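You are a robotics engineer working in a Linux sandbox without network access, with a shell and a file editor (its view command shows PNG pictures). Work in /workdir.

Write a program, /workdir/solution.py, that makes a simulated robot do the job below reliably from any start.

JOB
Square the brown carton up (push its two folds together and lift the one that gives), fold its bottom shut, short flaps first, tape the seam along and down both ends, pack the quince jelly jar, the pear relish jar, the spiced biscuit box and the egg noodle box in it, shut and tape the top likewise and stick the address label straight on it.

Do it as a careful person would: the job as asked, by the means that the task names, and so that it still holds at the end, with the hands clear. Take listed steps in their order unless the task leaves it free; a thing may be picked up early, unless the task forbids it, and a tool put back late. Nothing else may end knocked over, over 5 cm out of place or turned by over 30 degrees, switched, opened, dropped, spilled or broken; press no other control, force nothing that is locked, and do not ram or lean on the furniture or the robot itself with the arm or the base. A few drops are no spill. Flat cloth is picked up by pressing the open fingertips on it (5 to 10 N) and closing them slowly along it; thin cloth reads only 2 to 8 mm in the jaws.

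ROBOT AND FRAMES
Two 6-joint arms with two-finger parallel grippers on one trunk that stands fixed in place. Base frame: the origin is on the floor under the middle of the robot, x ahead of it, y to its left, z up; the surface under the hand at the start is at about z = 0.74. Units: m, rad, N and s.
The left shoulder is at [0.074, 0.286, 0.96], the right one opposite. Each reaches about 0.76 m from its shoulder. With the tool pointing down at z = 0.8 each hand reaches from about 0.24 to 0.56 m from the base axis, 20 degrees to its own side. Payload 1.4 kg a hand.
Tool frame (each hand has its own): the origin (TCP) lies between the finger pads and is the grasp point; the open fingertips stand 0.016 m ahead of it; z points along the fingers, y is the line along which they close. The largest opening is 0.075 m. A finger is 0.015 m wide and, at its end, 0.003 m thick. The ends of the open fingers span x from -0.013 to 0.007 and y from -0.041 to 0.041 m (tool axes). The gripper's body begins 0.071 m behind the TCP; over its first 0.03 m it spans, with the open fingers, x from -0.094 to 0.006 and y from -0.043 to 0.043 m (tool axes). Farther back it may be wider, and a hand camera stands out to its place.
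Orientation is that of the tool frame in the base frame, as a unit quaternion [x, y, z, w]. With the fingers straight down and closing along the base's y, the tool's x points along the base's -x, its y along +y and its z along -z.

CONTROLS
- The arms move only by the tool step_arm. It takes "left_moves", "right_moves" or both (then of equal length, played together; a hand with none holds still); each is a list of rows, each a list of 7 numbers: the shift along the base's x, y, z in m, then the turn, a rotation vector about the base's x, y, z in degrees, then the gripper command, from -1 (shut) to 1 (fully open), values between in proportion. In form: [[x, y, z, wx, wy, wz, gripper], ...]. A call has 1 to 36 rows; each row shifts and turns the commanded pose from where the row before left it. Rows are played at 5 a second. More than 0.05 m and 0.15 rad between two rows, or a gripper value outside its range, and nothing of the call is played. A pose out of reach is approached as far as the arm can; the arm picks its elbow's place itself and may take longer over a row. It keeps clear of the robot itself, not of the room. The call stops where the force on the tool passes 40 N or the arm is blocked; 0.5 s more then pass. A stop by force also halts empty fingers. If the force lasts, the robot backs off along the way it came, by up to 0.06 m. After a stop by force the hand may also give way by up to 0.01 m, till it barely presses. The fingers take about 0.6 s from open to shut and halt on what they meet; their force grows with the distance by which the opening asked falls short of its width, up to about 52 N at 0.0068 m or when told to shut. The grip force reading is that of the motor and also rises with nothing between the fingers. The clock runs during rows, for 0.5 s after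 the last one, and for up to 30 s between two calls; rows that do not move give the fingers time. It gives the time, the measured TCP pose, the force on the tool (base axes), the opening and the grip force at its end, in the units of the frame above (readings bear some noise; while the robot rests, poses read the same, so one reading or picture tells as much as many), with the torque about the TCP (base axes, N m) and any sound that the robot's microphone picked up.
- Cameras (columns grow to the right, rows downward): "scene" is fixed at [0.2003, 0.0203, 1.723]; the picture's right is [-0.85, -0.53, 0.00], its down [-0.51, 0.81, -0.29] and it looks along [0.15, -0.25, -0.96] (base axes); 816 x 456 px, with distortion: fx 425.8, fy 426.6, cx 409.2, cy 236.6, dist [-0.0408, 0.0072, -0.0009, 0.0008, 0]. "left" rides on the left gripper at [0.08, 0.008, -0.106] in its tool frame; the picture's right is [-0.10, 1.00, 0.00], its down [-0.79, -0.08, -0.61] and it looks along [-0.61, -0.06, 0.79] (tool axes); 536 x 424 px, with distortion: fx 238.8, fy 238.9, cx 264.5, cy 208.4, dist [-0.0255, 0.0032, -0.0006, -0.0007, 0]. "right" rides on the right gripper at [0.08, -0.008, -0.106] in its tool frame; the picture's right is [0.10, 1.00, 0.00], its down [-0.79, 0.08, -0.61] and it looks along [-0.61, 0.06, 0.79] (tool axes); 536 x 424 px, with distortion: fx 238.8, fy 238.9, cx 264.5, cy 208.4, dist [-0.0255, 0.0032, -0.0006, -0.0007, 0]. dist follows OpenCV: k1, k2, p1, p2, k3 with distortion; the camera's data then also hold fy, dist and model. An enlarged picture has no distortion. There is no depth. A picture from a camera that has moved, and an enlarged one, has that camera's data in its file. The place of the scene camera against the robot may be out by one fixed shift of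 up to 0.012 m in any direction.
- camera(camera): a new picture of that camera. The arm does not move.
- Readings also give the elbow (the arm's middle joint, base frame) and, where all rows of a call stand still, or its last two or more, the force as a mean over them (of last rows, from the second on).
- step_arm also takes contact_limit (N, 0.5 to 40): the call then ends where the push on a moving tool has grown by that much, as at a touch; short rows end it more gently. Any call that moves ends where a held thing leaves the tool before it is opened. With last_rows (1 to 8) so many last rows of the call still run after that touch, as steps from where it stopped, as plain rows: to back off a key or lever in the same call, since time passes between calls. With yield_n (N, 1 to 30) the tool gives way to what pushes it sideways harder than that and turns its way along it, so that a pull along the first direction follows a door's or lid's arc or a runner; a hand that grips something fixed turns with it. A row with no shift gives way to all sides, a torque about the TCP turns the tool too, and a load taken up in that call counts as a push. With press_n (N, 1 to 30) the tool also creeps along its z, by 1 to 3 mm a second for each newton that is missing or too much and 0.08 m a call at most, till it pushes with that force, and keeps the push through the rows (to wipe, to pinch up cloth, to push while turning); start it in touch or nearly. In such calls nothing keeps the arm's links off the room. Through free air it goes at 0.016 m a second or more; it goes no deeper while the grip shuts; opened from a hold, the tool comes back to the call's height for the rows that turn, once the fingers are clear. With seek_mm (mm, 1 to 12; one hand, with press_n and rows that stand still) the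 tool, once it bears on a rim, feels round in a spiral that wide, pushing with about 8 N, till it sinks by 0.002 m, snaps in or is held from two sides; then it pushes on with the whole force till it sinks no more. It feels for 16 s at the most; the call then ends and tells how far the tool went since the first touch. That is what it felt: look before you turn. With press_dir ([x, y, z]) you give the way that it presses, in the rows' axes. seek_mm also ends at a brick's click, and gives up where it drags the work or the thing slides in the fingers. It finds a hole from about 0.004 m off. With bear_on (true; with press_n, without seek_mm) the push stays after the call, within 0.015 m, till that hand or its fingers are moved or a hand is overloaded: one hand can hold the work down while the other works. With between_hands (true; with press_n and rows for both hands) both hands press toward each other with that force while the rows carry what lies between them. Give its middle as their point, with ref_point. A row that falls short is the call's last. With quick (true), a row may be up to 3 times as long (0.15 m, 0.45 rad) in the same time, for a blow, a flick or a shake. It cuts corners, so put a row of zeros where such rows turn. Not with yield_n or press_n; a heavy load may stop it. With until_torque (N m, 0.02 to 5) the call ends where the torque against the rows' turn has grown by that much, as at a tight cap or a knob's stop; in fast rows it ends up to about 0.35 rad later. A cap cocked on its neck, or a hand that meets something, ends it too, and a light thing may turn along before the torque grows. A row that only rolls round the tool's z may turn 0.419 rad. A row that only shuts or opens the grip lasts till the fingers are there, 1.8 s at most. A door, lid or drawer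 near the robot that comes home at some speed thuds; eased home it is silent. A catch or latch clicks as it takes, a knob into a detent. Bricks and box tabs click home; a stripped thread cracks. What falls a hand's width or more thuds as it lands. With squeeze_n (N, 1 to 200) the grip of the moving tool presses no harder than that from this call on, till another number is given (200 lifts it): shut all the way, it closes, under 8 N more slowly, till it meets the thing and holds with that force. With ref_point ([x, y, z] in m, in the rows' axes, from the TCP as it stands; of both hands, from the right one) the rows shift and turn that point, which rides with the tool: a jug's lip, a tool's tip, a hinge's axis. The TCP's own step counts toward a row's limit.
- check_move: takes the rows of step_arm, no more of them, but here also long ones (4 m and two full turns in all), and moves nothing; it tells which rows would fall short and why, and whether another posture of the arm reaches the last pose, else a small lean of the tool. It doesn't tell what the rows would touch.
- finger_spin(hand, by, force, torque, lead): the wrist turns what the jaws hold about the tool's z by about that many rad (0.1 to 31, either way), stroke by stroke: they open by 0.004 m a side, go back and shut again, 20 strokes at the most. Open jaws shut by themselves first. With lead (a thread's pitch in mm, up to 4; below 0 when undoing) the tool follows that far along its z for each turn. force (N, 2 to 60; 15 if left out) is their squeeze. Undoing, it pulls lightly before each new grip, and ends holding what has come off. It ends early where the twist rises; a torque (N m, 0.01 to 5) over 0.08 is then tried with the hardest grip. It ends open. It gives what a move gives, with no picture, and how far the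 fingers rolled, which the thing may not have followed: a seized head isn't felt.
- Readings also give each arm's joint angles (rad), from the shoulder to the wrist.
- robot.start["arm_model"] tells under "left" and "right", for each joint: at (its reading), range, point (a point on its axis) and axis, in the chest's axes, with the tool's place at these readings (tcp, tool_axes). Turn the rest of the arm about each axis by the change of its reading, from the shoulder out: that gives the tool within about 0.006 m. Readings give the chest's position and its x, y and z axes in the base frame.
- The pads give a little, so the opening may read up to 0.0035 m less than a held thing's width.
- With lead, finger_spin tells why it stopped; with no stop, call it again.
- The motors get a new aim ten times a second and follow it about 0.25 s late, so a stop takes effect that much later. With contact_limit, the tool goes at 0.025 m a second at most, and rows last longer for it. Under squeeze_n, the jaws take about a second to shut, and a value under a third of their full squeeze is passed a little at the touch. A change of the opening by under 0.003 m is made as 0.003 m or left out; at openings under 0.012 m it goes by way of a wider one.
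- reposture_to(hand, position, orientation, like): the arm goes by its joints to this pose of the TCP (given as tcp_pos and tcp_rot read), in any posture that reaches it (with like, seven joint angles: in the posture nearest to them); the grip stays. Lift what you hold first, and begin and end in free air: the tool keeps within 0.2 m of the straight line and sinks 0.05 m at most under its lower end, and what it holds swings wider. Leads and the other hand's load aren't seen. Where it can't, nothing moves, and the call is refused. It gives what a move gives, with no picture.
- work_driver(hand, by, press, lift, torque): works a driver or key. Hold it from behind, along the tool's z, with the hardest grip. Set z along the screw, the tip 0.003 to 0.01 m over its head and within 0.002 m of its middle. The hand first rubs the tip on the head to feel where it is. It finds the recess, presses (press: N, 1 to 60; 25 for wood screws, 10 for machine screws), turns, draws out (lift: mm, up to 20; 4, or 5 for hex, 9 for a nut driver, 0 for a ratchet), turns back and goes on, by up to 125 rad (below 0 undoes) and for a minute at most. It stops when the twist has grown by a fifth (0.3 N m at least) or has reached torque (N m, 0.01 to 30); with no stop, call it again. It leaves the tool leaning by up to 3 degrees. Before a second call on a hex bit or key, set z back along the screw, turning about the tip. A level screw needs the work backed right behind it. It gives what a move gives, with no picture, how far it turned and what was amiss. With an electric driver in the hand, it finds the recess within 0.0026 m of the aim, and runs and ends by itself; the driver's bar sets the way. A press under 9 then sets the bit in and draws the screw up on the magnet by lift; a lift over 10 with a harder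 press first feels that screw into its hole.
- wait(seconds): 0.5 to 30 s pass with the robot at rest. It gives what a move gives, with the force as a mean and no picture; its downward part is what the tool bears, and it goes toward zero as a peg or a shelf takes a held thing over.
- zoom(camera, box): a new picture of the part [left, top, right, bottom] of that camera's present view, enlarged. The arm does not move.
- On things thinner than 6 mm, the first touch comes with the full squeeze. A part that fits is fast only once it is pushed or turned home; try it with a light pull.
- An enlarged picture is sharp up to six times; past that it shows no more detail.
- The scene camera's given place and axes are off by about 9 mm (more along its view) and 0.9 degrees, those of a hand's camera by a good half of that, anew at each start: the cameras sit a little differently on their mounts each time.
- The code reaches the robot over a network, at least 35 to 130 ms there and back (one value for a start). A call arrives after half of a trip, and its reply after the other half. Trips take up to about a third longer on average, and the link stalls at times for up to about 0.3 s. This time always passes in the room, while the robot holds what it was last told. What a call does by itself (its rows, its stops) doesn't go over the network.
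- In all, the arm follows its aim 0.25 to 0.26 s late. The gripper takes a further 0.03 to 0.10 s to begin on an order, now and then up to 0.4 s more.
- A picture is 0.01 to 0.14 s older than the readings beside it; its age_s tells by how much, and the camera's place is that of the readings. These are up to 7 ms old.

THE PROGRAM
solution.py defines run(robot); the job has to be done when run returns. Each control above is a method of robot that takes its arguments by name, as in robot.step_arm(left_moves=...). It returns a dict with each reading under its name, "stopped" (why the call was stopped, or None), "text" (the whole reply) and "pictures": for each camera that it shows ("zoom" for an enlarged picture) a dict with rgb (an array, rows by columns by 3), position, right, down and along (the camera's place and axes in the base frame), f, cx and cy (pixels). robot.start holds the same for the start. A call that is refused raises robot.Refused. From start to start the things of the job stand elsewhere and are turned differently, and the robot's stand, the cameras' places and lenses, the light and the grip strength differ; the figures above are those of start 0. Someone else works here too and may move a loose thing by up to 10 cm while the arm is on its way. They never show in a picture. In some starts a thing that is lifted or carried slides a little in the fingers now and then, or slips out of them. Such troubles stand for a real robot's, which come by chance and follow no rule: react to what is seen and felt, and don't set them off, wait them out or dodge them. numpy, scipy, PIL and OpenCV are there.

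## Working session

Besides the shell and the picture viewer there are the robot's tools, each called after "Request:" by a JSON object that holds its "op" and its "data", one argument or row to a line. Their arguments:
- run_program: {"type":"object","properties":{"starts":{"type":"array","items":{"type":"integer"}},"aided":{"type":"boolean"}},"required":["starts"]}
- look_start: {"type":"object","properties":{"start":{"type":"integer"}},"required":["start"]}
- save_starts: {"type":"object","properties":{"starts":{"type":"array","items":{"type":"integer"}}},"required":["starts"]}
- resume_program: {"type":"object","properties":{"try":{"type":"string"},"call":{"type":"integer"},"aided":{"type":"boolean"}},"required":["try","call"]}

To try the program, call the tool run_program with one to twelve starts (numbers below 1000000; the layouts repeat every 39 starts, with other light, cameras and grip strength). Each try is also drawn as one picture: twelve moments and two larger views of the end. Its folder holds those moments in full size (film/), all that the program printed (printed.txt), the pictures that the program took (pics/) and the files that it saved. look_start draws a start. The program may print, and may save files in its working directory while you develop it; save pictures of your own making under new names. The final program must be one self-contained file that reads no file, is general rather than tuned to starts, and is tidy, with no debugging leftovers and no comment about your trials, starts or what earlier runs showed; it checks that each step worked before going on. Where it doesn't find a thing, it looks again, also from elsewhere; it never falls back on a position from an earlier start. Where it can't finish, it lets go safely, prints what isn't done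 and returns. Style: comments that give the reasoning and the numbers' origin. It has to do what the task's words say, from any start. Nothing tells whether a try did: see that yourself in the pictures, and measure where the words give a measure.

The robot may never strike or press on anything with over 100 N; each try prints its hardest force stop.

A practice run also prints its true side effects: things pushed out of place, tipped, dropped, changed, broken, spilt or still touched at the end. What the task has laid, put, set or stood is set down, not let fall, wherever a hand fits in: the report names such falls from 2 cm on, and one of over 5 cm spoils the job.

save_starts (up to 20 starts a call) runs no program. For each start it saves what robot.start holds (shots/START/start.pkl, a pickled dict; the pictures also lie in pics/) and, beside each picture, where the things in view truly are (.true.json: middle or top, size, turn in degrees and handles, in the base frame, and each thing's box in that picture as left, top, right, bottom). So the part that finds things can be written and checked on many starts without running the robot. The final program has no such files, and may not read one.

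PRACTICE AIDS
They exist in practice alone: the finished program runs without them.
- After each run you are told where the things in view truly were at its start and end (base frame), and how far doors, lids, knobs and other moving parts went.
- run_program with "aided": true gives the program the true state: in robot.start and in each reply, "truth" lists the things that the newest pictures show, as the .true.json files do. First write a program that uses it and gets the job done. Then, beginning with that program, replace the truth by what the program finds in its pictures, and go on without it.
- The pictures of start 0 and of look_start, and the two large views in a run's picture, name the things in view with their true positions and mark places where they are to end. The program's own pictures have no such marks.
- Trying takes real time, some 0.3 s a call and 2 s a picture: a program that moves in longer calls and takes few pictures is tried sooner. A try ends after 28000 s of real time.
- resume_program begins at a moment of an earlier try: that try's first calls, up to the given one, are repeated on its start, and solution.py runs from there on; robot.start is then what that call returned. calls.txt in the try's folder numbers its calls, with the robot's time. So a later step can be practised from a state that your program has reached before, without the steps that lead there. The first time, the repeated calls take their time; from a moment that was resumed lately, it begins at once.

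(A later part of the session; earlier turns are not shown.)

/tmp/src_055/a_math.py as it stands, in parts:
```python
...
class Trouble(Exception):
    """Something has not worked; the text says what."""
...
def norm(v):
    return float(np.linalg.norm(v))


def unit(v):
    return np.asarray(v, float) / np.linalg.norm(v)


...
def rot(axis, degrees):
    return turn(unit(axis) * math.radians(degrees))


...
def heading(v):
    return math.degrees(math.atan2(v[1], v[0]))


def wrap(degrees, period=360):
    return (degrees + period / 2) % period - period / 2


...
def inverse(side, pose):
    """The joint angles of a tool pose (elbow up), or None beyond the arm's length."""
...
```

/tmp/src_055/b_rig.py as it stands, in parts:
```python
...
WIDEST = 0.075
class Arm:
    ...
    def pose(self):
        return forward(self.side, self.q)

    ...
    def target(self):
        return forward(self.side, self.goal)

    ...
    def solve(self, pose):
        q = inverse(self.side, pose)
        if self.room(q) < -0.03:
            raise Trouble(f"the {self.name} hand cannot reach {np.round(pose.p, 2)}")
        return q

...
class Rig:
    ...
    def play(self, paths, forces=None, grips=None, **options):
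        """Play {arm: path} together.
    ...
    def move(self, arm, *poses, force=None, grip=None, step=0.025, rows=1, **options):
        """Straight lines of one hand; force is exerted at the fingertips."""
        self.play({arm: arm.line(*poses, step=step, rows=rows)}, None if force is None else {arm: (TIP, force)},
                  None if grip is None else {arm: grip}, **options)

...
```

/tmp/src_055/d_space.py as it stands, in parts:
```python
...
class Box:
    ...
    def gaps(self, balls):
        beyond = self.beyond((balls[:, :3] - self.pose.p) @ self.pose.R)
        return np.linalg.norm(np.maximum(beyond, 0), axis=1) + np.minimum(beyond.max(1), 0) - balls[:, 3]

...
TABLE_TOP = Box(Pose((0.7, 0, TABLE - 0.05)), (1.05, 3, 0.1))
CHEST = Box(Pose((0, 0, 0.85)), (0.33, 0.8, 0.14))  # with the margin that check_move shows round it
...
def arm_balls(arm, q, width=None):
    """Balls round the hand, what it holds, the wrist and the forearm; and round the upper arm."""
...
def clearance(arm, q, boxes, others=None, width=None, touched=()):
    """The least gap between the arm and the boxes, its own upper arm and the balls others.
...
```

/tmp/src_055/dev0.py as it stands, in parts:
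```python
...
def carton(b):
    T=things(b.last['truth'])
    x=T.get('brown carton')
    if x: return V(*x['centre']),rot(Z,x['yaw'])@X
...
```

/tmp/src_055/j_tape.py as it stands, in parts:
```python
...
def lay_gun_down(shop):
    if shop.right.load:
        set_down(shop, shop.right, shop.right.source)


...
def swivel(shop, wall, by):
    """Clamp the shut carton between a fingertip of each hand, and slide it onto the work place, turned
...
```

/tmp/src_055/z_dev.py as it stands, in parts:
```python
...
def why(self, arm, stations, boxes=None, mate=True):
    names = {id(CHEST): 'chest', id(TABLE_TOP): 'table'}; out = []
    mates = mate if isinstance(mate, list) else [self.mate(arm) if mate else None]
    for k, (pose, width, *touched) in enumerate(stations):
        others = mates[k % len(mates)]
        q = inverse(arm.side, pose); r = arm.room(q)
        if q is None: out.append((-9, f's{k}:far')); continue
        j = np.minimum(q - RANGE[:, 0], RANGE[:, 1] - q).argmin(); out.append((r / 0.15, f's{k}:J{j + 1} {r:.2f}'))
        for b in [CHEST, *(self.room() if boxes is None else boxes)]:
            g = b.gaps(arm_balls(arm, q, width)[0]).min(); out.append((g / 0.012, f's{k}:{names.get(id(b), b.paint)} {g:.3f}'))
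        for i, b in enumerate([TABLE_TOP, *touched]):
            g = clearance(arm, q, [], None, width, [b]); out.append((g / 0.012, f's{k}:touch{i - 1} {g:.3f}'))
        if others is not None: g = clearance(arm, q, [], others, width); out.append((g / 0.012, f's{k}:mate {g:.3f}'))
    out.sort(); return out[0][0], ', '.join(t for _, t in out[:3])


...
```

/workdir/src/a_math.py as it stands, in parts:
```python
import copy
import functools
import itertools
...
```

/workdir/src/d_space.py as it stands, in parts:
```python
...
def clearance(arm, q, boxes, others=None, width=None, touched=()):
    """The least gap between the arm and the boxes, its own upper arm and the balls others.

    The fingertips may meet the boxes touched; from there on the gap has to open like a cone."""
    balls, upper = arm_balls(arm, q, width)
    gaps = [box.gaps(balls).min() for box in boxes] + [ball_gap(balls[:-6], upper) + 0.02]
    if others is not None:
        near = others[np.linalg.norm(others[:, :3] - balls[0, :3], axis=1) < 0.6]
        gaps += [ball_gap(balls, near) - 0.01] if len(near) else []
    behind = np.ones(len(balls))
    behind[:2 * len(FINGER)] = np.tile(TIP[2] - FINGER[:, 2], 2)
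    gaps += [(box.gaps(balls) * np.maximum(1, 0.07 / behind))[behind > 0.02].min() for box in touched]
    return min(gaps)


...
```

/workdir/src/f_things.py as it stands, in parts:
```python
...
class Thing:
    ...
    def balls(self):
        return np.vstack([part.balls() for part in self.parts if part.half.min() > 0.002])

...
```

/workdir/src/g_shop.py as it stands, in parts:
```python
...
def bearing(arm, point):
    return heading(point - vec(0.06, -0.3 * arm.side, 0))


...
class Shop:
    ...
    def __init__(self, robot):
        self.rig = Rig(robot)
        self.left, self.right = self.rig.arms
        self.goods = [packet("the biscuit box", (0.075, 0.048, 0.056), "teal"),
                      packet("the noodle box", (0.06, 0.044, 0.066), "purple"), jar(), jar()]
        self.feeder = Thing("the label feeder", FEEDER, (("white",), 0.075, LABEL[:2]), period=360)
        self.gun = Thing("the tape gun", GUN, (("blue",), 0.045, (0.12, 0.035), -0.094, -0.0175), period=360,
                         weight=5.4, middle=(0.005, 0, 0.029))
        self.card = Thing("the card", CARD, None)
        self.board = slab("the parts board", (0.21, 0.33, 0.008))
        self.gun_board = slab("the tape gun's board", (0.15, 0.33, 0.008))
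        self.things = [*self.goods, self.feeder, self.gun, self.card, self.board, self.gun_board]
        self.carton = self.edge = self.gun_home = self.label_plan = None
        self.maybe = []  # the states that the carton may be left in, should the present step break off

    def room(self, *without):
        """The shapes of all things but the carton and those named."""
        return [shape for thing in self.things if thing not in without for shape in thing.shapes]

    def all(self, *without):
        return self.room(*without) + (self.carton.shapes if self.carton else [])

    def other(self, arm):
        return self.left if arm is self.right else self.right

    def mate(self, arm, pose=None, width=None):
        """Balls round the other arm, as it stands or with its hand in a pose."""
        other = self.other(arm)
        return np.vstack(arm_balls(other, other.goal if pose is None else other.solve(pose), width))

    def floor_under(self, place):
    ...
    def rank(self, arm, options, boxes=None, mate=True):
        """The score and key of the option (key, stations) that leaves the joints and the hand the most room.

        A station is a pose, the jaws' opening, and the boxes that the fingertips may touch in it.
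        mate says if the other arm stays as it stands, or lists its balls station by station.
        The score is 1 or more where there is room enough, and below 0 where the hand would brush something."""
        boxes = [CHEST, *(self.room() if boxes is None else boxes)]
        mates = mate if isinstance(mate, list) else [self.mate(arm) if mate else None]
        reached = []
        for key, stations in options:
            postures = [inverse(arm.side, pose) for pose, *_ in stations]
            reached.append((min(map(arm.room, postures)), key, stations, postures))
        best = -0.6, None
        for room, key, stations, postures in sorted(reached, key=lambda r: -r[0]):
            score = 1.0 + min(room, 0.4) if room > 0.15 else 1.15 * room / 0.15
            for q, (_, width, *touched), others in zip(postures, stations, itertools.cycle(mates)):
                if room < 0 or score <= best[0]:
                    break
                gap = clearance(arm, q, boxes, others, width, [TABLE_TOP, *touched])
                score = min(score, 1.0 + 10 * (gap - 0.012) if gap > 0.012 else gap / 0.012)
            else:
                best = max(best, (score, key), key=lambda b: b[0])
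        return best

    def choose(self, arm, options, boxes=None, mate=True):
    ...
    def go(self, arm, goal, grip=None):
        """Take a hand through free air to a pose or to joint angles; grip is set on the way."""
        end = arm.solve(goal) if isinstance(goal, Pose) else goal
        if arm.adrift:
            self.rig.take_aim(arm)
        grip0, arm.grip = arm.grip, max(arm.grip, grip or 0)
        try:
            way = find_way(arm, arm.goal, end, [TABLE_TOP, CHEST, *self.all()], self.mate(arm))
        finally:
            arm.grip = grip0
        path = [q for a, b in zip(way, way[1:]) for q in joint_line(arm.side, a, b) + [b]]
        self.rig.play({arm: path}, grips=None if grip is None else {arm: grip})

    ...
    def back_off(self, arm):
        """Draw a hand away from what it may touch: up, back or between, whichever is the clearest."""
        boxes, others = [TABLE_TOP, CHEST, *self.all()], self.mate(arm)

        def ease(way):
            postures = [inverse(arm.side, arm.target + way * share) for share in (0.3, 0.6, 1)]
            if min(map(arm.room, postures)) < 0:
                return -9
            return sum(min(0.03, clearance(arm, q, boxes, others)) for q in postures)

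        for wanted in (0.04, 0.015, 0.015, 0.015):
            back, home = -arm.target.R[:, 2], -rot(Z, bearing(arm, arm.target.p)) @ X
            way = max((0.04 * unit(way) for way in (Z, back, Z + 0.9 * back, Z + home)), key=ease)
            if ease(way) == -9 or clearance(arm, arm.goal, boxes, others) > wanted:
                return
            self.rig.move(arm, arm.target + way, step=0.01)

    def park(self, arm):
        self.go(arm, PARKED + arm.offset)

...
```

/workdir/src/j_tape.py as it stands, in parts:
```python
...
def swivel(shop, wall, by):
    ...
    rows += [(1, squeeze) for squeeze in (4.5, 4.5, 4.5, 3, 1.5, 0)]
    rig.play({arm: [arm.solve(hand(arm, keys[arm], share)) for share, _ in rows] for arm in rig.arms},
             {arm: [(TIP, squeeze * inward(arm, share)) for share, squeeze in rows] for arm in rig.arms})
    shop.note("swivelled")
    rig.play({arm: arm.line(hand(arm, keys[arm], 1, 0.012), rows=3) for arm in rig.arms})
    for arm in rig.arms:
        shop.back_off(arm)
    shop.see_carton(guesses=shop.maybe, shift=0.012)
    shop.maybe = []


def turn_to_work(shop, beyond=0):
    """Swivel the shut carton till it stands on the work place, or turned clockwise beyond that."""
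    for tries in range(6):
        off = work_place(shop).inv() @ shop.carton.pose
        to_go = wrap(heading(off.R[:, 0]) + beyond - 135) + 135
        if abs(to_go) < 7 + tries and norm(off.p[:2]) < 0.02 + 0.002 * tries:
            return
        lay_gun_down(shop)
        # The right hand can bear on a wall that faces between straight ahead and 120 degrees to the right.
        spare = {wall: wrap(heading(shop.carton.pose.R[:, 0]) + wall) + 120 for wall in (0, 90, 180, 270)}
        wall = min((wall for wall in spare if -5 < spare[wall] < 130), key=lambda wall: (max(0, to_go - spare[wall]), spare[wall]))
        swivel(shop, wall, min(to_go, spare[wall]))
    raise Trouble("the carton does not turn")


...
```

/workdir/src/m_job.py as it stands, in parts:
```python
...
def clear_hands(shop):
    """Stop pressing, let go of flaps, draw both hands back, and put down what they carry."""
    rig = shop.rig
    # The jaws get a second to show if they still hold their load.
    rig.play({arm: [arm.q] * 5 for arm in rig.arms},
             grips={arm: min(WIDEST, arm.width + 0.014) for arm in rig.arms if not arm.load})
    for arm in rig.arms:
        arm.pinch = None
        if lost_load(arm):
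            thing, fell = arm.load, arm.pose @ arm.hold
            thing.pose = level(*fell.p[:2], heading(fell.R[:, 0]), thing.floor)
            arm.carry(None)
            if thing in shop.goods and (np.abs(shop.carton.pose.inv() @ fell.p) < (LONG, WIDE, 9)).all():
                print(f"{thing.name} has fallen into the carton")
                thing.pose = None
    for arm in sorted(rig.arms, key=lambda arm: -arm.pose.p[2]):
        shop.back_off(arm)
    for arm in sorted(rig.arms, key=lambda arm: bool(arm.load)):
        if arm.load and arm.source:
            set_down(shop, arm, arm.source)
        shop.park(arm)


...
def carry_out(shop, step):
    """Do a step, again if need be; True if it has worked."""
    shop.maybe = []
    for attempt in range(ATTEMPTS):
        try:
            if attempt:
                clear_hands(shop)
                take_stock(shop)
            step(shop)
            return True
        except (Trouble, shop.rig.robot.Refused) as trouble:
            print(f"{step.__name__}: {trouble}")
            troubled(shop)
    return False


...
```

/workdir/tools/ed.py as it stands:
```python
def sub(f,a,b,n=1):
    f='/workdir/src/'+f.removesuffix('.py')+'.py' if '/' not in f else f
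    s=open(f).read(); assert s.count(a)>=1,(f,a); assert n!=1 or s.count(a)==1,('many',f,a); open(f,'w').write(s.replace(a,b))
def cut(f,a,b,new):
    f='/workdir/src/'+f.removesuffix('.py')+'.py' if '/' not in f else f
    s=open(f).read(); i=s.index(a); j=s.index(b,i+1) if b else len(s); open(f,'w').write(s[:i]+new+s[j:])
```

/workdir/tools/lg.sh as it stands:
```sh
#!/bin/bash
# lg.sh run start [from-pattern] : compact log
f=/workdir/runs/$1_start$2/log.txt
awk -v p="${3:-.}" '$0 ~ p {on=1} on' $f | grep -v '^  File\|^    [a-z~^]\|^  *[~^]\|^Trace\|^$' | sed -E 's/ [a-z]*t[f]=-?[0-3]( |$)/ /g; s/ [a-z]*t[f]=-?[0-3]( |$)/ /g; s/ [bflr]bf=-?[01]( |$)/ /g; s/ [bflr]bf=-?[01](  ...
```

View /workdir/view/m.png

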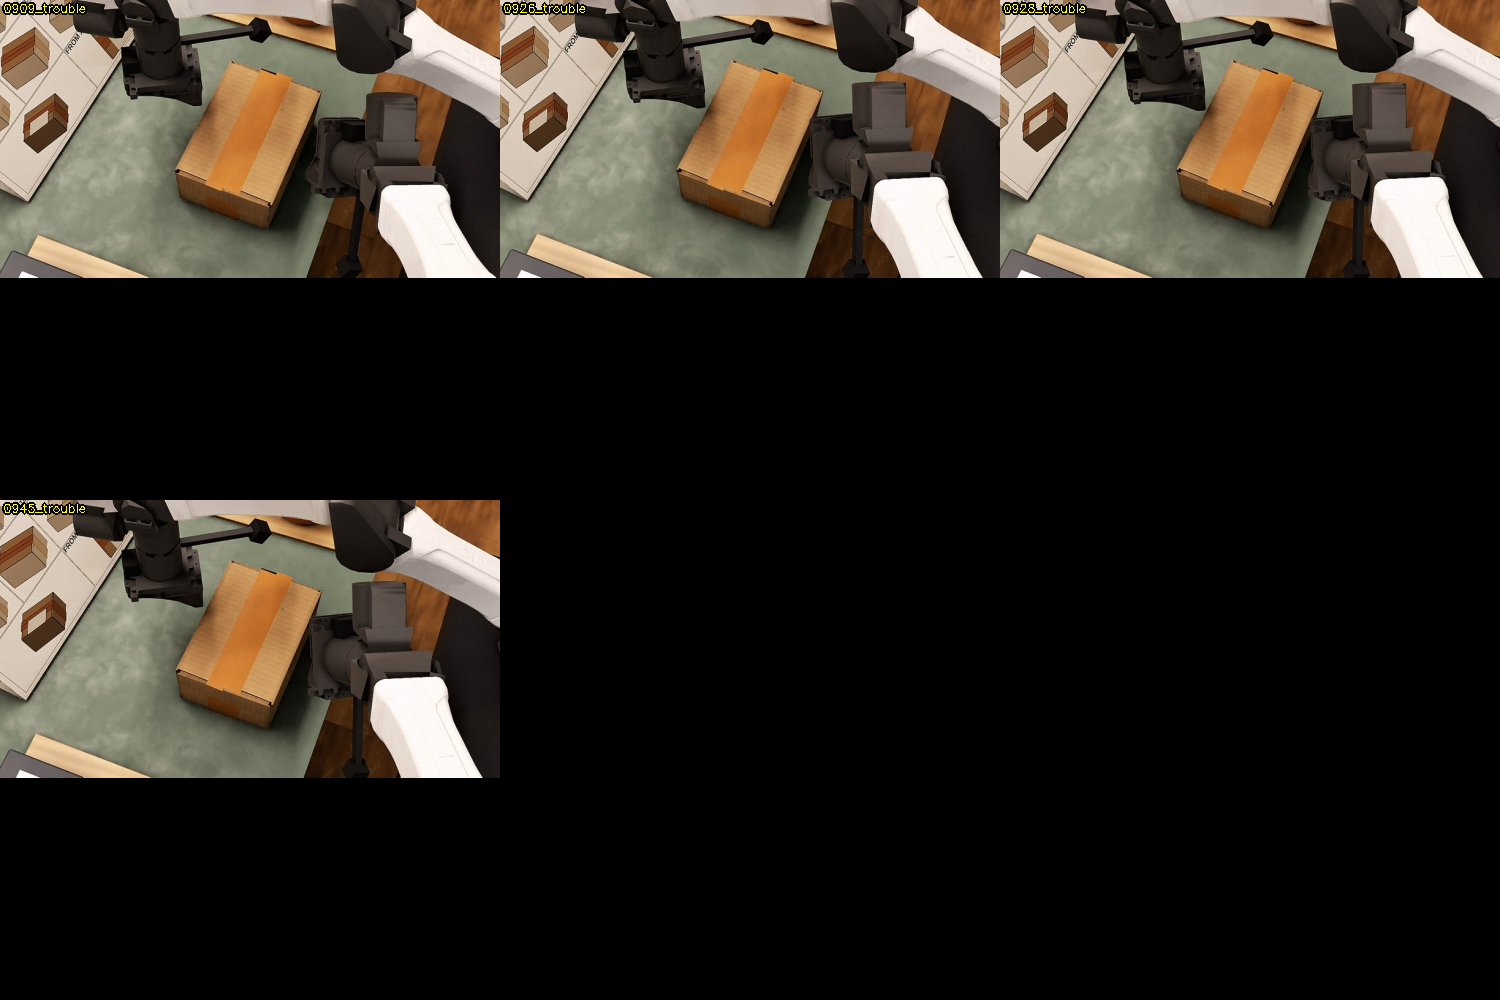

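```bash
cd /workdir; W=185 tools/lg.sh 055 93 | grep -v "choose\|AIM\|FIND the [bn]\|FIND a jar" | grep -n "STOP\|TROUBLE\|FIND\|HELD\|WHY\|== ck\|NOTE grip\|NOTE down\|SOUND [^r]" | sed -n '8,75p' | cut -c1-175; tail -30 runs/055_start93/printed.txt | cut -c1-200
```

```text
50:[238 424s] FIND the tape gun q=0.42 [0.463 -0.598 9.979] moved [-0. -4. -2.] <pick_up:2002>
51:[248 437s] NOTE grip l: F=[-1.4 3.2 -6.5] err=[4. -5. -1.] w=0.0381 r: F=[0.1 0.2 0.2] err=[1. -0. -0.] w=0.0219 C=[0.355, -0.282, 0.859] yaw=-88 tilt=90 bbf=87 fbf=90 lbf=
52:[251 441s] STOP stopped in row 4 (right hand): the held thing left the tool; the commanded pose is now the measured one <go:1331 set_down:2031>
53:[251 441s] TROUBLE grip is None else {arm: grip}) | ~~~~~~~~~~~~~^^^^^^^^^^^^^^^^^^^^^^^^^^^^^^^^^^^^^^^^^^^^^^^^^^^^^^^^^^ | File "solution.py", line 348, in play | raise 
57:[279 480s] FIND the tape gun q=0.48 [0.463 -0.61 11.035] moved [25. 2. -1.] <take_gun:2074>
58:[282 484s] FIND the tape gun q=0.41 [0.462 -0.61 9.9 ] moved [-1. -0. -1.] <pick_up:2002>
59:[290 495s] NOTE grip l: F=[0.1 -0.1 0.7] err=[-2. -0. -0.] w=0.0521 r: F=[0.5 -0. -1.2] err=[-0. -3. 1.] w=0.0219 C=[0.356, -0.28, 0.859] yaw=-88 tilt=90 fbf=51 rbf=87
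60:[300 508s] NOTE down l: F=[0. -0.1 0.2] err=[-2. -0. 0.] w=0.0521 r: F=[0.3 0. -0.5] err=[-2. -2. 0.] w=0.0219 C=[0.356, -0.28, 0.859] yaw=-88 tilt=90 fbf=51 rbf=87
61:[305 520s] FIND the tape gun q=0.53 [0.374 -0.638 29.634] moved [-3. -4. -0.] <pick_up:2002>
62:[316 533s] NOTE grip l: F=[0.2 -0.1 -0.2] err=[-2. 0. 1.] w=0.0521 r: F=[-0.1 -0. 0.1] err=[-1. -0. -2.] w=0.0219 C=[0.356, -0.28, 0.859] yaw=-88 tilt=90 fbf=51 rbf=87
65:[332 562s] HELD q=0.52 n=3 slid=[-0.5 0.4 -0.4] +-[0.9 0.9 0.6] w=0.0219 F=[1.7 -0.4 -1.3] <_held:2911>
72:[344 589s] SOUND snap <cut:2137 tape_seam:2155>
75:[349 600s] == ck tape_seam
77:[360 613s] HELD q=0.47 n=3 slid=[6.6 -1.2 -0.3] +-[0.8 0.6 0.4] w=0.0219 F=[-1.5 0.2 0.3] <_held:2911>
96:[381 641s] SOUND snap <cut:2137 tape_end:2209>
98:[384 644s] == ck tape_end
99:[384 644s] == ck change_ends
100:[393 660s] NOTE down l: F=[0.2 -0.6 -0.1] err=[2. 0. -5.] w=0.0402 r: F=[0.4 0.1 -0.7] err=[-3. -2. -1.] w=0.0219 C=[0.356, -0.283, 0.859] yaw=-88 tilt=90 bbf=90 fbf=90 lb
110:[451 770s] FIND the tape gun q=0.50 [0.371 -0.636 30.563] moved [-3. 2. 1.] <take_gun:2074>
111:[455 778s] FIND the tape gun q=0.53 [0.372 -0.64 29.746] moved [1. -4. -1.] <pick_up:2002>
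112:[463 788s] NOTE grip l: F=[-0.2 0.2 0.2] err=[-0. 1. -4.] w=0.0000 r: F=[-0.3 0.2 1. ] err=[-2. 1. -2.] w=0.0219 C=[0.507, -0.28, 0.859] yaw=95 tilt=90 bbf=90 fbf=90 rbf=9
113:[466 794s] STOP stopped in row 6 (right hand): the held thing left the tool; the commanded pose is now the measured one <go:1331 tape_end:2193>
114:[466 794s] TROUBLE grip is None else {arm: grip}) | ~~~~~~~~~~~~~^^^^^^^^^^^^^^^^^^^^^^^^^^^^^^^^^^^^^^^^^^^^^^^^^^^^^^^^^^ | File "solution.py", line 348, in play | raise
118:[495 831s] FIND the tape gun q=0.44 [0.416 -0.703 37.395] moved [-21. -66. -13.] <take_gun:2074>
119:[495 831s] WHY s0:far, s1:far, s2:far <shift_gun:2061>
120:[495 831s] WHY s0:far, s1:far, s2:far <shift_gun:2061>
121:[495 831s] WHY s0:far, s1:far, s2:far <shift_gun:2061>
125:[519 860s] FIND the tape gun q=0.44 [0.416 -0.703 37.739] moved [-0. 0. 0.] <take_gun:2074>
126:[519 860s] WHY s0:far, s1:far, s2:far <shift_gun:2061>
127:[519 860s] WHY s0:far, s1:far, s2:far <shift_gun:2061>
128:[519 860s] WHY s0:far, s1:far, s2:far <shift_gun:2061>
132:[543 885s] FIND the tape gun q=0.48 [0.415 -0.703 37.665] moved [-0. -0. -0.] <take_gun:2074>
133:[543 885s] WHY s0:far, s1:far, s2:far <shift_gun:2061>
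134:[543 885s] WHY s0:far, s1:far, s2:far <shift_gun:2061>
135:[543 885s] WHY s0:far, s1:far, s2:far <shift_gun:2061>
139:[567 911s] FIND the tape gun q=0.53 [0.415 -0.703 35.942] moved [-1. 0. -2.] <take_gun:2074>
140:[567 911s] WHY s0:far, s1:far, s2:far <shift_gun:2061>
141:[567 911s] WHY s0:far, s1:far, s2:far <shift_gun:2061>
142:[567 911s] WHY s0:far, s1:far, s2:far <shift_gun:2061>
146:[591 936s] FIND the tape gun q=0.53 [0.415 -0.704 37.403] moved [1. -1. 1.] <take_gun:2074>
147:[591 936s] WHY s0:far, s1:far, s2:far <shift_gun:2061>
148:[591 936s] WHY s0:far, s1:far, s2:far <shift_gun:2061>
149:[591 936s] WHY s0:far, s1:far, s2:far <shift_gun:2061>
151:[592 936s] == ck tape_end
152:[595 941s] == ck clear_hands
tape_seam: stopped in row 4 (right hand): the held thing left the tool; the commanded pose is now the measured one
tape_end: stopped in row 6 (right hand): the held thing left the tool; the commanded pose is now the measured one
tape_end: the right hand has no room to work
tape_end: the right hand has no room to work
tape_end: the right hand has no room to work
tape_end: the right hand has no room to work
tape_end: the right hand has no room to work
Not done: tape its bottom; turn it over; pack the goods; fold its top shut; tape its top; put the tape gun back; stick the label on; take the hands away
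call 595 t=941
```

```bash
cd /workdir; cat > /tmp/e.py <<'E'
exec(open('/workdir/tools/ed.py').read())
sub('a_math','import copy\n','import contextlib\nimport copy\n')
sub('d_space','''    """The least gap between the arm and the boxes, its own upper arm and the balls others.
''','''    """The least gap between the arm and the boxes, the robot's body, its own upper arm and the balls others.
''')
sub('d_space','''    if others is not None:
        near =''','''    if CHEST.gaps(balls).min() < 0.05:
        # The robot halts an arm before its body, and goes by the motors' readings in that: it is a hard limit.
        gap = CHEST.gaps(arm_balls(arm, q - arm.offset, width)[0]).min()
        gaps.append(0.012 + min(gap, 5 * gap))
    if others is not None:
        near =''')
sub('g_shop','boxes = [CHEST, *(self.room() if boxes is None else boxes)]','boxes = self.room() if boxes is None else boxes')
sub('g_shop','[TABLE_TOP, CHEST, *self.all()], self.mate(arm))\n        finally','[TABLE_TOP, *self.all()], self.mate(arm))\n        finally')
sub('g_shop','''        return np.vstack(arm_balls(other, other.goal if pose is None else other.solve(pose), width))
''','''        balls = np.vstack(arm_balls(other, other.goal if pose is None else other.solve(pose), width))
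        balls[-15:, 3] += 0.018  # the robot keeps the arms farther off each other's wrists and links
        return balls
''')
sub('g_shop','''should the present step break off
''','''should the present step break off
        self.shunned = []  # the arms and postures in which the robot has stopped during that step
''')
sub('g_shop','''            else:
                best = max(best, (score, key), key=lambda b: b[0])
''','''            else:
                score -= 0.15 * sum(which is arm and np.abs(postures - q).max(1).min() < 0.15 for which, q in self.shunned)
                best = max(best, (score, key), key=lambda b: b[0])
''')
cut('g_shop','''        boxes, others = [TABLE_TOP, CHEST, *self.all()], self.mate(arm)
''','''    def park(''','''        boxes, others = [TABLE_TOP, *self.all()], self.mate(arm)
        back, out = -arm.target.R[:, 2], rot(Z, bearing(arm, arm.target.p)) @ X
        ways = [0.04 * unit(way) for way in (Z, back, Z + 0.9 * back, Z - out, Z + 0.6 * X, Z - arm.side * Y)]

        def ease(way):
            postures = [inverse(arm.side, arm.target + way * share) for share in (0.3, 0.6, 1)]
            if min(map(arm.room, postures)) < 0:
                return -9
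            return sum(min(0.03, clearance(arm, q, boxes, others)) for q in postures)

        for wanted in (0.04, 0.015, 0.015, 0.015):
            best = int(np.argmax([ease(way) for way in ways]))
            if ease(ways[best]) == -9 or clearance(arm, arm.goal, boxes, others) > wanted:
                return
            try:
                self.rig.move(arm, arm.target + ways[best], step=0.01)
            except Stopped:
                del ways[best]

''')
sub('m_job','''    rig.play({arm: [arm.q] * 5 for arm in rig.arms},
             grips={arm: min(WIDEST, arm.width + 0.014) for arm in rig.arms if not arm.load})
''','''    with contextlib.suppress(Stopped):
        rig.play({arm: [arm.q] * 5 for arm in rig.arms},
                 grips={arm: min(WIDEST, arm.width + 0.014) for arm in rig.arms if not arm.load})
''')
sub('m_job','''    shop.maybe = []
    for attempt''','''    shop.maybe, shop.shunned = [], []
    for attempt''')
sub('m_job','''            print(f"{step.__name__}: {trouble}")
''','''            print(f"{step.__name__}: {trouble}")
            shop.shunned += [(arm, arm.q) for arm in shop.rig.arms if isinstance(trouble, Stopped)]
''')
# swivel wall choice
cut('j_tape','''        if abs(to_go) < 7 + tries and''','''    raise Trouble("the carton does not turn")''','''        if abs(to_go) < 7 + tries and norm(off.p[:2]) < 0.02 + 0.005 * tries:
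            return
        lay_gun_down(shop)
        # The right hand can bear on a wall that faces between straight ahead and 120 degrees to the right.
        spare = {wall: wrap(heading(shop.carton.pose.R[:, 0]) + wall) + 120 for wall in (0, 90, 180, 270)}
        # The fingers slip along the walls, so a mere shift needs the walls that lie across it.
        across = {wall: abs(off.p @ off.R @ rot(Z, wall) @ X) * (abs(to_go) < 15) for wall in spare}
        wall = min((wall for wall in spare if -5 < spare[wall] < 130 + min(0, to_go)),
                   key=lambda wall: (max(0, to_go - spare[wall]), -across[wall], spare[wall]))
        swivel(shop, wall, min(to_go, spare[wall]))
''')
E
python3 /tmp/e.py; sed -i 's/for b in \[CHEST, \*(self.room() if boxes is None else boxes)\]:/out.append(((0.012+min(1,5)*CHEST.gaps(arm_balls(arm, q - arm.offset, width)[0]).min()) \/ 0.012, f"s{k}:chest+12 {0.012+CHEST.gaps(arm_balls(arm, q - arm.offset, width)[0]).min():.3f}"))\n        for b in (self.room() if boxes is None else boxes):/' src/z_dev.py; sed -i 's/^def load(run,name): .*/def load(run,name):\n    s=pickle.load(open(sorted(glob.glob(f"\/workdir\/runs\/{run}\/ck_*_{name}.pkl"))[-1],"rb"))[0]; s.shunned=[]; s.gun.parts=GUN; return s/' tools/ckl.py; ./mk.sh exp/s1.py; cat tools/dryck.py tools/drypatch.py; sed -n 150,341p src/i_flaps.py
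```

```text
built
"""exec me; s=mock(run,ck) gives a shop on the kinematic mock at a checkpoint"""
exec(open('/workdir/tools/dry.py').read().split("\nif __name__")[0])
G=runpy.run_path('/workdir/solution.py')['run'].__globals__; G['_register'](); G['DRY']=True; globals().update({k:v for k,v in G.items() if not k.startswith('__')})
G['Arm'].strain=lambda s: np.zeros(6); G['Shop'].tell_apart=lambda s,*a,**k: 0; exec(open('/workdir/tools/drypatch.py').read(),G)
def mock(run,name):
    import glob
    s=pickle.load(open(sorted(glob.glob(f'/workdir/runs/{run}/ck_*_{name}.pkl'))[-1],'rb'))[0]; mk=Mock(0); mk.shop=s; s.rig.robot=G['PX']=G['Proxy'](mk)
    rep=mk.rep
    def r2(**k):
        r=rep(**k)
        for a in s.rig.arms: r[a.name+'_joint angles']=(np.array(r[a.name+'_joint angles'])-np.insert(a.offset,2,0)).tolist()
        return r
    mk.rep=r2; return s
_pu=pick_up
def pick_up(shop,arm,thing,grip,width,*a):
    arm.mock_w=width; return _pu(shop,arm,thing,grip,width,*a)
_sd=set_down
def set_down(shop,arm,*a,**k):
    r=_sd(shop,arm,*a,**k); arm.mock_w=0.003; return r
_pi=put_in
def put_in(shop,*a,**k):
    r=_pi(shop,*a,**k); shop.right.mock_w=0.003; return r
white_at=lambda *a: True
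_ro=roll
def roll(*a): _ro(*a); return True
JOB[0][1][0]=Shop.survey
    for seconds in (8, 12, 16, 20):
        if abs(shop.carton.skew) < 3:
            break
        take_flap(shop, left, "near", pinches((0.06, 0.04, 0.02), range(-70, -39, 5), 0.012),
                  lambda carton: [carton.but(skew=skew) for skew in skews], mate=False)
        back = shop.carton.skew < 0
        shear(45 if back else -45)
        rig.move(right, right.target.turned(rot(Z, 0 if back else 12), right.target.p), rows=3)
        shop.note("over")
        rig.robot.wait(seconds=1 if back else seconds)
        shear(0)
        left.pinch = None
        rig.move(left, left.target, grip=0.04, rows=4)
        rig.move(left, left.target + 0.04 * Z, step=0.015)
        shop.park(left)
        shop.see_carton(left, skew=5)
    if abs(shop.carton.skew) > 6:
        raise Trouble("the carton does not stay square")


def start_folds(shop):
    """Bend the short flaps in between the long ones. Pushed from upright, they would catch on their edges."""
    right = shop.right
    if not right.pinch and not at_work(shop):
        draw_to_work(shop)
    for side in ("right", "left"):
        shop.maybe = [shop.carton, shop.carton.but(**{side: 25})]
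        if shop.carton.folds[side] < 12:
            if not right.pinch:
                take_short(shop, side)
            swing(shop, right, 56, 4)
            shop.note("prefold")
            swing(shop, right, 26, 2)
        if right.pinch:
            let_go(shop, right)
        if shop.see_carton(skew=2, **{side: 10}).folds[side] < 10:
            raise Trouble(f"the {side} flap does not stay bent")


def side_pinches(side):
    """The left hand's pinches at the left end of a long flap, from where it can fold it."""
    sign = 1 if side == "far" else -1
    return pinches([-0.082 * sign, -0.075 * sign], [slant * sign for slant in (40, 50, 60, 70, 80)], 0.018)


def on_flap(carton, side, angle, R, at, along, out=0.055, gap=0.0):
    """The pose with axes R whose point at lies on a flap's outer face, so far along and out from its crease."""
    return at_point(carton.flap(side, angle) @ vec(along, SHEET / 2 + gap, out), R, at)


def over_far_half(carton):
    """The right hand's axes on the flaps: leaning away from the robot, it leaves the near flap room to pass."""
    return carton.pose.R @ axes(vec(0, sin(24), -cos(24)), x=-Y)


def press_shorts(shop):
    """Push both short flaps flat, one against the other, and leave them under the right hand's two fingers."""
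    rig, left, right = shop.rig, shop.left, shop.right
    outer = vec(-0.001, -0.038, TIP[2])

    def by_right(angle, gap=0.0):
        # On its way the fingertip slips some 4 mm toward the crease, so it is aimed that much beyond its place.
        return on_flap(shop.carton, "right", angle, over_far_half(shop.carton), outer, -0.02, 0.061, gap)

    def by_left(angle, gap=0.0, key=None):
        azimuth, tilt, roll, along = key or chosen
        R = lean(heading(shop.carton.pose.R[:, 0]) + azimuth, tilt, roll)
        return on_flap(shop.carton, "left", angle, R, foremost(R, -shop.carton.flap("left", angle).R[:, 1]), along, 0.045, gap)

    for _ in range(4):
        longs = [shop.carton.leaf(side) for side in ("near", "far")]
        keys = itertools.product((-10, 0, 10, 20), (40, 50, 60, 70), (-30, 0, 30), (-0.03, -0.015, 0))
        chosen = shop.choose(left, [(key, [(by_left(angle, gap, key), 0, *longs) for angle, gap in ((25, 0.015), (55, 0), (92, 0))])
                                    for key in keys], mate=[shop.mate(left, by_right(90), WIDEST)])
        shop.go(right, by_right(shop.carton.folds["right"], 0.015), grip=WIDEST)
        shop.go(left, by_left(shop.carton.folds["left"], 0.015), grip=0)
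        if not shop.carton_moved(left=5, right=5):
            break
    paths, forces = {}, {}
    # From 44 degrees on the left flap goes first, or its edge would meet the right hand's inner finger.
    for arm, side, by, at in ((left, "left", by_left, TIP), (right, "right", by_right, outer)):
        rest = shop.carton.folds[side]
        halfway = max(rest - 5, 44)
        angles = np.interp(steps(-0.15, 1, 0.04), (0, 0.25, 0.55, 0.65, 1),
                           (rest - 5, halfway, *[92 if arm is left else halfway] * 2, 92))
        paths[arm] = [arm.solve(by(angle)) for angle in angles]
        forces[arm] = [(at, -np.interp(angle - rest, (0, 30), (0, 2.5)) * shop.carton.flap(side, angle).R[:, 1]) for angle in angles]
    rig.play(paths, forces)
    shop.note("shorts")
    rig.play({right: [right.goal], left: left.line(left.target + 0.02 * Z, rows=3)}, {right: (TIP, -4.5 * Z)})
    rig.move(left, left.target + 0.03 * Z - 0.07 * shop.carton.pose.R[:, 0])
    rig.settle(right)
    shop.carton = shop.carton.but(left=90, right=90)
    # Each finger overlaps its flap by 11 mm; a flap that is 5 degrees short of flat bars the long ones.
    off = shop.see_carton(skew=2, left=10, right=10).pose.inv() @ right.tip
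    log('OFF', off.round(4))
    if abs(off[0]) > 0.007 or off[2] > 0.007:
        raise Trouble("the short flaps are not flat")


def fold_long(shop, side):
    """Fold a long flap nearly flat by its left end, which the left hand then still holds."""
    left, rest, grips = shop.left, shop.carton.folds[side], side_pinches(side)
    # The farther it is folded, the lower the wrist comes down over the label's feeder.
    options = [(grip, [(shop.carton.flap(side, 75) @ grip, 0, *shop.carton.without(side))]) for grip in grips]
    end = 75 if shop.rank(left, options)[0] > 0.6 else 67
    take_flap(shop, left, side, grips, lambda carton: [carton.but(**{side: angle}) for angle in (40, end)])
    swing(shop, left, max(rest, 36))
    shop.note("part")
    if norm(left.pose.p - left.target.p) > 0.012:
        swing(shop, left, rest, 0)
        let_go(shop, left)
        raise Trouble(f"a short flap bars the {side} one")
    swing(shop, left, end)
    shop.note("folded")


def folding_states(carton):
    """How the flaps stand when they are let go, stage by stage."""
    return [carton.but(**dict(zip(SIDES, folds))) for folds in (
        (52, 52, 0, 0), (25, 25, 0, 0), (52, 30, 0, 0), (88, 88, SPRUNG, 0), (88, 88, SPRUNG, SPRUNG), (88, 88, 62, 62))]


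def fold_shut(shop):
    """Fold both long flaps over the short ones, which they then lock down even where they spring back."""
    rig, left, right = shop.rig, shop.left, shop.right
    if shop.carton.folds["far"] > 20:
        hold_longs(shop)
        return
    if shop.carton.folds["near"] < 20:
        shop.maybe = folding_states(shop.carton)[:3]
        press_shorts(shop)
    shop.maybe = folding_states(shop.carton)[:4]
    fold_long(shop, "near")
    # The right hand changes from the short flaps to the near one, which now holds them down.
    R = over_far_half(shop.carton)
    nearly, flat = (on_flap(shop.carton, "near", angle, R, foremost(R, -Z), -0.05, 0.045)
                    for angle in (shop.carton.folds["near"] - 2, 90))
    if right.force:
        rig.move(right, right.target + 0.05 * Z, step=0.02)
        rig.move(right, nearly + 0.03 * Z, grip=0)
    else:
        shop.go(right, nearly + 0.03 * Z, grip=0)
    rig.move(right, nearly, force=-2 * Z, step=0.01)
    let_go(shop, left, 0.012)
    rig.move(right, flat, force=-8 * Z, rows=4)
    shop.carton = shop.carton.but(near=90)
    shop.see_carton(near=5)
    shop.maybe = folding_states(shop.carton)[3:]
    fold_long(shop, "far")
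    swing(shop, left, 45, 1)
    let_go(shop, left)
    shop.see_carton(far=10)
    hold_longs(shop)


def sprung_states(carton):
    """The carton with its long flaps flat, and as they may rise when they are not held."""
    return [carton.but(left=90, right=90, near=near, far=far) for near, far in ((90, 90), (70, 70), (45, 45), (90, 50), (50, 90))]


def seen_flat(shop):
    flat = min(shop.see_carton(guesses=sprung_states(shop.carton), near=3, far=3).folds.values()) > 80
    if flat:
        shop.carton = sprung_states(shop.carton)[0]
    return flat


def hold_longs(shop):
    """Come down on the long flaps with a finger on each, and follow them till they are flat."""
    rig, left, carton = shop.rig, shop.left, shop.carton

    def hand(R, share):
        near, far = (carton.flap(side, share * 90 + (1 - share) * carton.folds[side]) @ vec(0, SHEET / 2, 0.048) for side in ("near", "far"))
        point = vec(*(near + far)[:2] / 2, max(near[2], far[2])) - 0.045 * carton.pose.R[:, 0]
        return at_point(point, R, vec(0.006, 0, TIP[2])), min(WIDEST, norm((far - near)[:2]) - 0.004)

    R = shop.choose(left, [(R, [(*hand(R, 1), *carton.walls), (hand(R, 0)[0] + 0.035 * Z, WIDEST)])
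                           for R in (lean(heading(carton.pose.R[:, 0]), tilt) for tilt in (45, 55, 65, 72))])
    shop.go(left, hand(R, 0)[0] + 0.035 * Z, grip=hand(R, 0)[1] + 0.004 * (carton.folds["near"] > 80))
    rig.settle(left)
    rig.move(left, hand(R, 0)[0], step=0.01)
    rig.move(left, *(hand(R, share)[0] for share in steps(0, 1, 0.12)), grip=hand(R, 1)[1], force=-8 * Z)
    shop.carton = carton.but(near=90, far=90)
    if shop.right.force:
        rig.move(shop.right, shop.right.target @ Pose(-0.08 * Z), step=0.02)
    shop.note("held")
    if left.pose.p[2] < left.target.p[2] - 0.015:
        shop.maybe = folding_states(carton)
        raise Trouble("the long flaps are not under the left hand")
    if not seen_flat(shop):
        raise Trouble("the left hand does not hold the long flaps flat")
```

```bash
cd /workdir; for s in 055_start101 054_start54; do grep -n -B9 -A2 "STOP" runs/$s/log.txt | grep -v "TROUBLE" | sed -E 's/ [a-z]*t[f]=-?[0-3]( |$)/ /g; s/  +/ /g' | cut -c1-215 | head -26; echo; done
```

```text
60-[236 413s] NOTE folded l: F=[-0.4 0.7 -3.2] err=[ 2. -1. 2.] w=0.0029 r: F=[ 0.4 -0.1 -5. ] err=[-1. 0. 1.] w=0.0749 C=[0.342, -0.282, 0.859] yaw=-88 tilt=90 bbf=1 bw=92 fbf=72 lbf=91 lw=88 rbf=92
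61-[245 421s] SEE q=0.53 n=3 0s d=[ 2. 10.] p=[ 0.41 -0.277 0.91 ] yaw=-89.1 skew=1.2 folds=[94, 91, 90, 2] | C=[0.346, -0.273, 0.859] yaw=-88 tilt=90 bbf=1 bw=92 fbf=90 lbf=90 lw=88 rbf=90 rw=88 <fold_shut:1934>
62-[245 421s] choose l 1.01 #8/20 az=-89 tilt=80 x=[ 0. 0.2 -1. ] 0.0s <take_flap:1680>
63-[249 428s] SEE q=0.52 n=3 0s d=[1. 0.] p=[ 0.411 -0.277 0.91 ] yaw=-89.5 skew=1.2 folds=[94, 91, 90, 2] | C=[0.346, -0.273, 0.859] yaw=-88 tilt=90 bbf=1 bw=92 fbf=90 lbf=90 lw=88 rbf=90 rw=88 <carton_moved:1497>
64-[254 434s] NOTE pinch l: F=[-0.2 0.1 0.2] err=[ 2. -0. 0.] w=0.0029 r: F=[-0.3 -0.1 -6.8] err=[-3. 0. -3.] w=0.0000 C=[0.346, -0.273, 0.859] yaw=-88 tilt=90 bbf=3 bw=92 fbf=90 lbf=90 lw=88 rbf=90 rw=88
65-[256 437s] NOTE part l: F=[-0.5 0.9 -3.3] err=[ 1. -1. 2.] w=0.0029 r: F=[-0.3 -0.2 -6.8] err=[-3. 1. -3.] w=0.0000 C=[0.346, -0.273, 0.859] yaw=-88 tilt=90 bbf=36 bw=92 fbf=90 lbf=90 lw=88 rbf=90 rw=88
66-[258 440s] NOTE folded l: F=[ 0.1 -0.3 -2.9] err=[-0. 0. -1.] w=0.0029 r: F=[-0.2 -0.2 -6.8] err=[-3. 1. -3.] w=0.0000 C=[0.346, -0.273, 0.859] yaw=-88 tilt=90 bbf=75 bw=92 fbf=90 lbf=90 lw=88 rbf=90 rw=88
67-[264 445s] SEE q=0.60 n=3 0s d=[1. 2.] p=[ 0.412 -0.275 0.91 ] yaw=-89.1 skew=1.2 folds=[94, 91, 90, 37] | C=[0.347, -0.272, 0.859] yaw=-88 tilt=90 bbf=37 bw=91 fbf=90 lbf=90 lw=89 rbf=90 rw=89 <fold_shut:1939>
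68-[264 445s] choose l 1.24 #2/4 az=-89 tilt=65 x=[-0. 0.4 -0.9] 0.0s <hold_longs:1964>
69:[270 460s] STOP stopped in row 9 (left hand): the arm was blocked (hand on something outside); the commanded pose is now the measured one <hold_longs:1969 fold_shut:1940>
71-[271 460s] NOTE trouble l: F=[ 0. -0. -0.] err=[0. 0. 0.] w=0.0385 r: F=[ 0. -0. 0.] err=[0. 0. 0.] w=0.0000 C=[0.348, -0.273, 0.859] yaw=-88 tilt=90 bbf=67 bw=92 fbf=84 lbf=89 lw=88 rbf=89 rw=88
--
74-[281 478s] SEE q=0.56 n=2 1s d=[1. 0.] p=[ 0.413 -0.275 0.91 ] yaw=-86.9 skew=2.5 folds=[89, 89, 57, 40] | C=[0.348, -0.276, 0.859] yaw=-86 tilt=90 bbf=42 fbf=52 lbf=88 rbf=87 rw=89 <take_stock:2734>
75-[281 478s] choose l 1.40 #34/60 az=-58 tilt=60 x=[-0.3 0.4 -0.9] 0.0s <face:1367>
76-[285 484s] SEE q=0.53 n=3 1s d=[-0. 2.] p=[ 0.413 -0.273 0.91 ] yaw=-86.7 skew=1.4 folds=[91, 90, 57, 42] | C=[0.348, -0.276, 0.859] yaw=-86 tilt=90 bbf=42 bw=91 fbf=52 lbf=88 lw=89 rbf=87 <take_stock:2737>
77-[286 484s] choose l 1.40 #28/60 az=-44 tilt=30 x=[-0.6 0.6 -0.5] 0.0s <face:1367>
78-[289 489s] FIND the biscuit box q=0.57 [ 0.348 0.027 90.919] moved [0. 3. 1.] <find_goods:2489>
79-[291 489s] FIND the noodle box q=0.70 [ 0.348 -0.083 90.49 ] moved [1. 1. 1.] <find_goods:2489>
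80-[293 489s] FIND a jar q=0.56 [ 0.264 -0.073 0. ] moved [1. 1. 0.] <find_goods:2489>
81-[295 489s] FIND a jar q=0.55 [0.264 0.023 0. ] moved [1. 2. 0.] <find_goods:2489>
82-[298 496s] choose l 1.24 #2/4 az=-87 tilt=65 x=[-0. 0.4 -0.9] 0.0s <hold_longs:1964>
83:[304 510s] STOP stopped in row 9 (left hand): the arm was blocked (hand on something outside); the commanded pose is now the measured one <hold_longs:1969 fold_shut:1914>
85-[305 510s] NOTE trouble l: F=[-0. 0. -0.] err=[0. 0. 0.] w=0.0389 r: F=[ 0. -0. -0.] err=[0. 0. 0.] w=0.0144 C=[0.342, -0.279, 0.859] yaw=-86 tilt=90 bbf=61 bw=90 fbf=70 lbf=88 lw=90 rbf=88 rw=90

404-[1215 1882s] NOTE folded l: F=[ 0.5 0.9 -0.7] err=[-8. 0. -0.] w=0.0030 r: F=[ 0.3 -0.1 -5.1] err=[-1. 1. 0.] w=0.0751 C=[0.361, -0.279, 0.792] yaw=87 tilt=90 bbf=90 bw=93 fbf=90 ftf=64 ltf=94 lw=87 rbf=90 rtf=9
405-[1224 1890s] SEE q=0.60 n=3 0s d=[1. 2.] p=[ 0.419 -0.285 0.843] yaw=-92.9 skew=-2.8 folds=[94, 94, 90, -1] | C=[0.362, -0.278, 0.792] yaw=87 tilt=90 bw=93 fbf=90 ftf=90 lbf=90 ltf=90 lw=87 rbf=90 rtf=90 rw=87 <
406-[1224 1890s] choose l 0.40 #16/20 az=-93 tilt=70 x=[ 0. 0.3 -0.9] 0.0s s3:white 0.005, s2:white 0.009, s0:white 0.011 <take_flap:1681>
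407-[1228 1897s] SEE q=0.56 n=3 0s d=[0. 3.] p=[ 0.419 -0.282 0.843] yaw=-92.9 skew=-2.8 folds=[94, 94, 90, 1] | C=[0.362, -0.278, 0.792] yaw=87 tilt=90 bbf=90 bw=93 fbf=90 ftf=90 lbf=90 ltf=90 lw=87 rtf=90 rw=87 <c
408-[1235 1907s] NOTE pinch l: F=[-0.2 -0.2 0.2] err=[ 1. 2. -3.] w=0.0030 r: F=[ 0.9 -0. -9.2] err=[-4. -1. -1.] w=0.0000 C=[0.362, -0.278, 0.792] yaw=87 tilt=90 bbf=90 bw=93 fbf=90 ftf=90 lbf=90 ltf=90 lw=87 rtf=9
409-[1237 1910s] NOTE part l: F=[-1. 1.9 -3.8] err=[-0. -1. -2.] w=0.0030 r: F=[ 0.9 -0. -9.2] err=[-4. -1. -1.] w=0.0000 C=[0.362, -0.278, 0.792] yaw=87 tilt=90 btf=37 bw=93 fbf=90 ftf=90 lbf=90 ltf=90 lw=87 rbf=90
410-[1239 1913s] NOTE folded l: F=[ 1.2 -1.9 -3.9] err=[-1. 1. -1.] w=0.0030 r: F=[ 0.8 -0.2 -9.2] err=[-4. 0. -1.] w=0.0000 C=[0.361, -0.278, 0.792] yaw=88 tilt=90 bbf=90 btf=76 bw=93 fbf=90 ftf=90 lbf=90 ltf=90 lw
411-[1245 1918s] SEE q=0.54 n=3 0s d=[-1. 0.] p=[ 0.418 -0.282 0.843] yaw=-92.1 skew=-2.8 folds=[94, 94, 90, 39] | C=[0.361, -0.278, 0.792] yaw=88 tilt=90 bbf=90 btf=37 bw=93 fbf=90 ftf=90 lbf=90 ltf=90 lw=87 rtf=90
412-[1245 1918s] choose l 1.31 #1/4 az=-92 tilt=55 x=[ 0. 0.6 -0.8] 0.0s <hold_longs:1954>
413:[1251 1930s] STOP stopped in row 9 (left hand): the arm was blocked (hand on something outside); the commanded pose is now the measured one <hold_longs:1959 fold_shut:1930>
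415-[1252 1930s] NOTE trouble l: F=[-0. 0. 0.] err=[0. 0. 0.] w=0.0381 r: F=[ 0. -0. -0.] err=[0. 0. 0.] w=0.0000 C=[0.361, -0.278, 0.792] yaw=88 tilt=90 bbf=90 btf=58 bw=93 fbf=90 ftf=88 lbf=90 ltf=90 lw=87 rbf=90 
```

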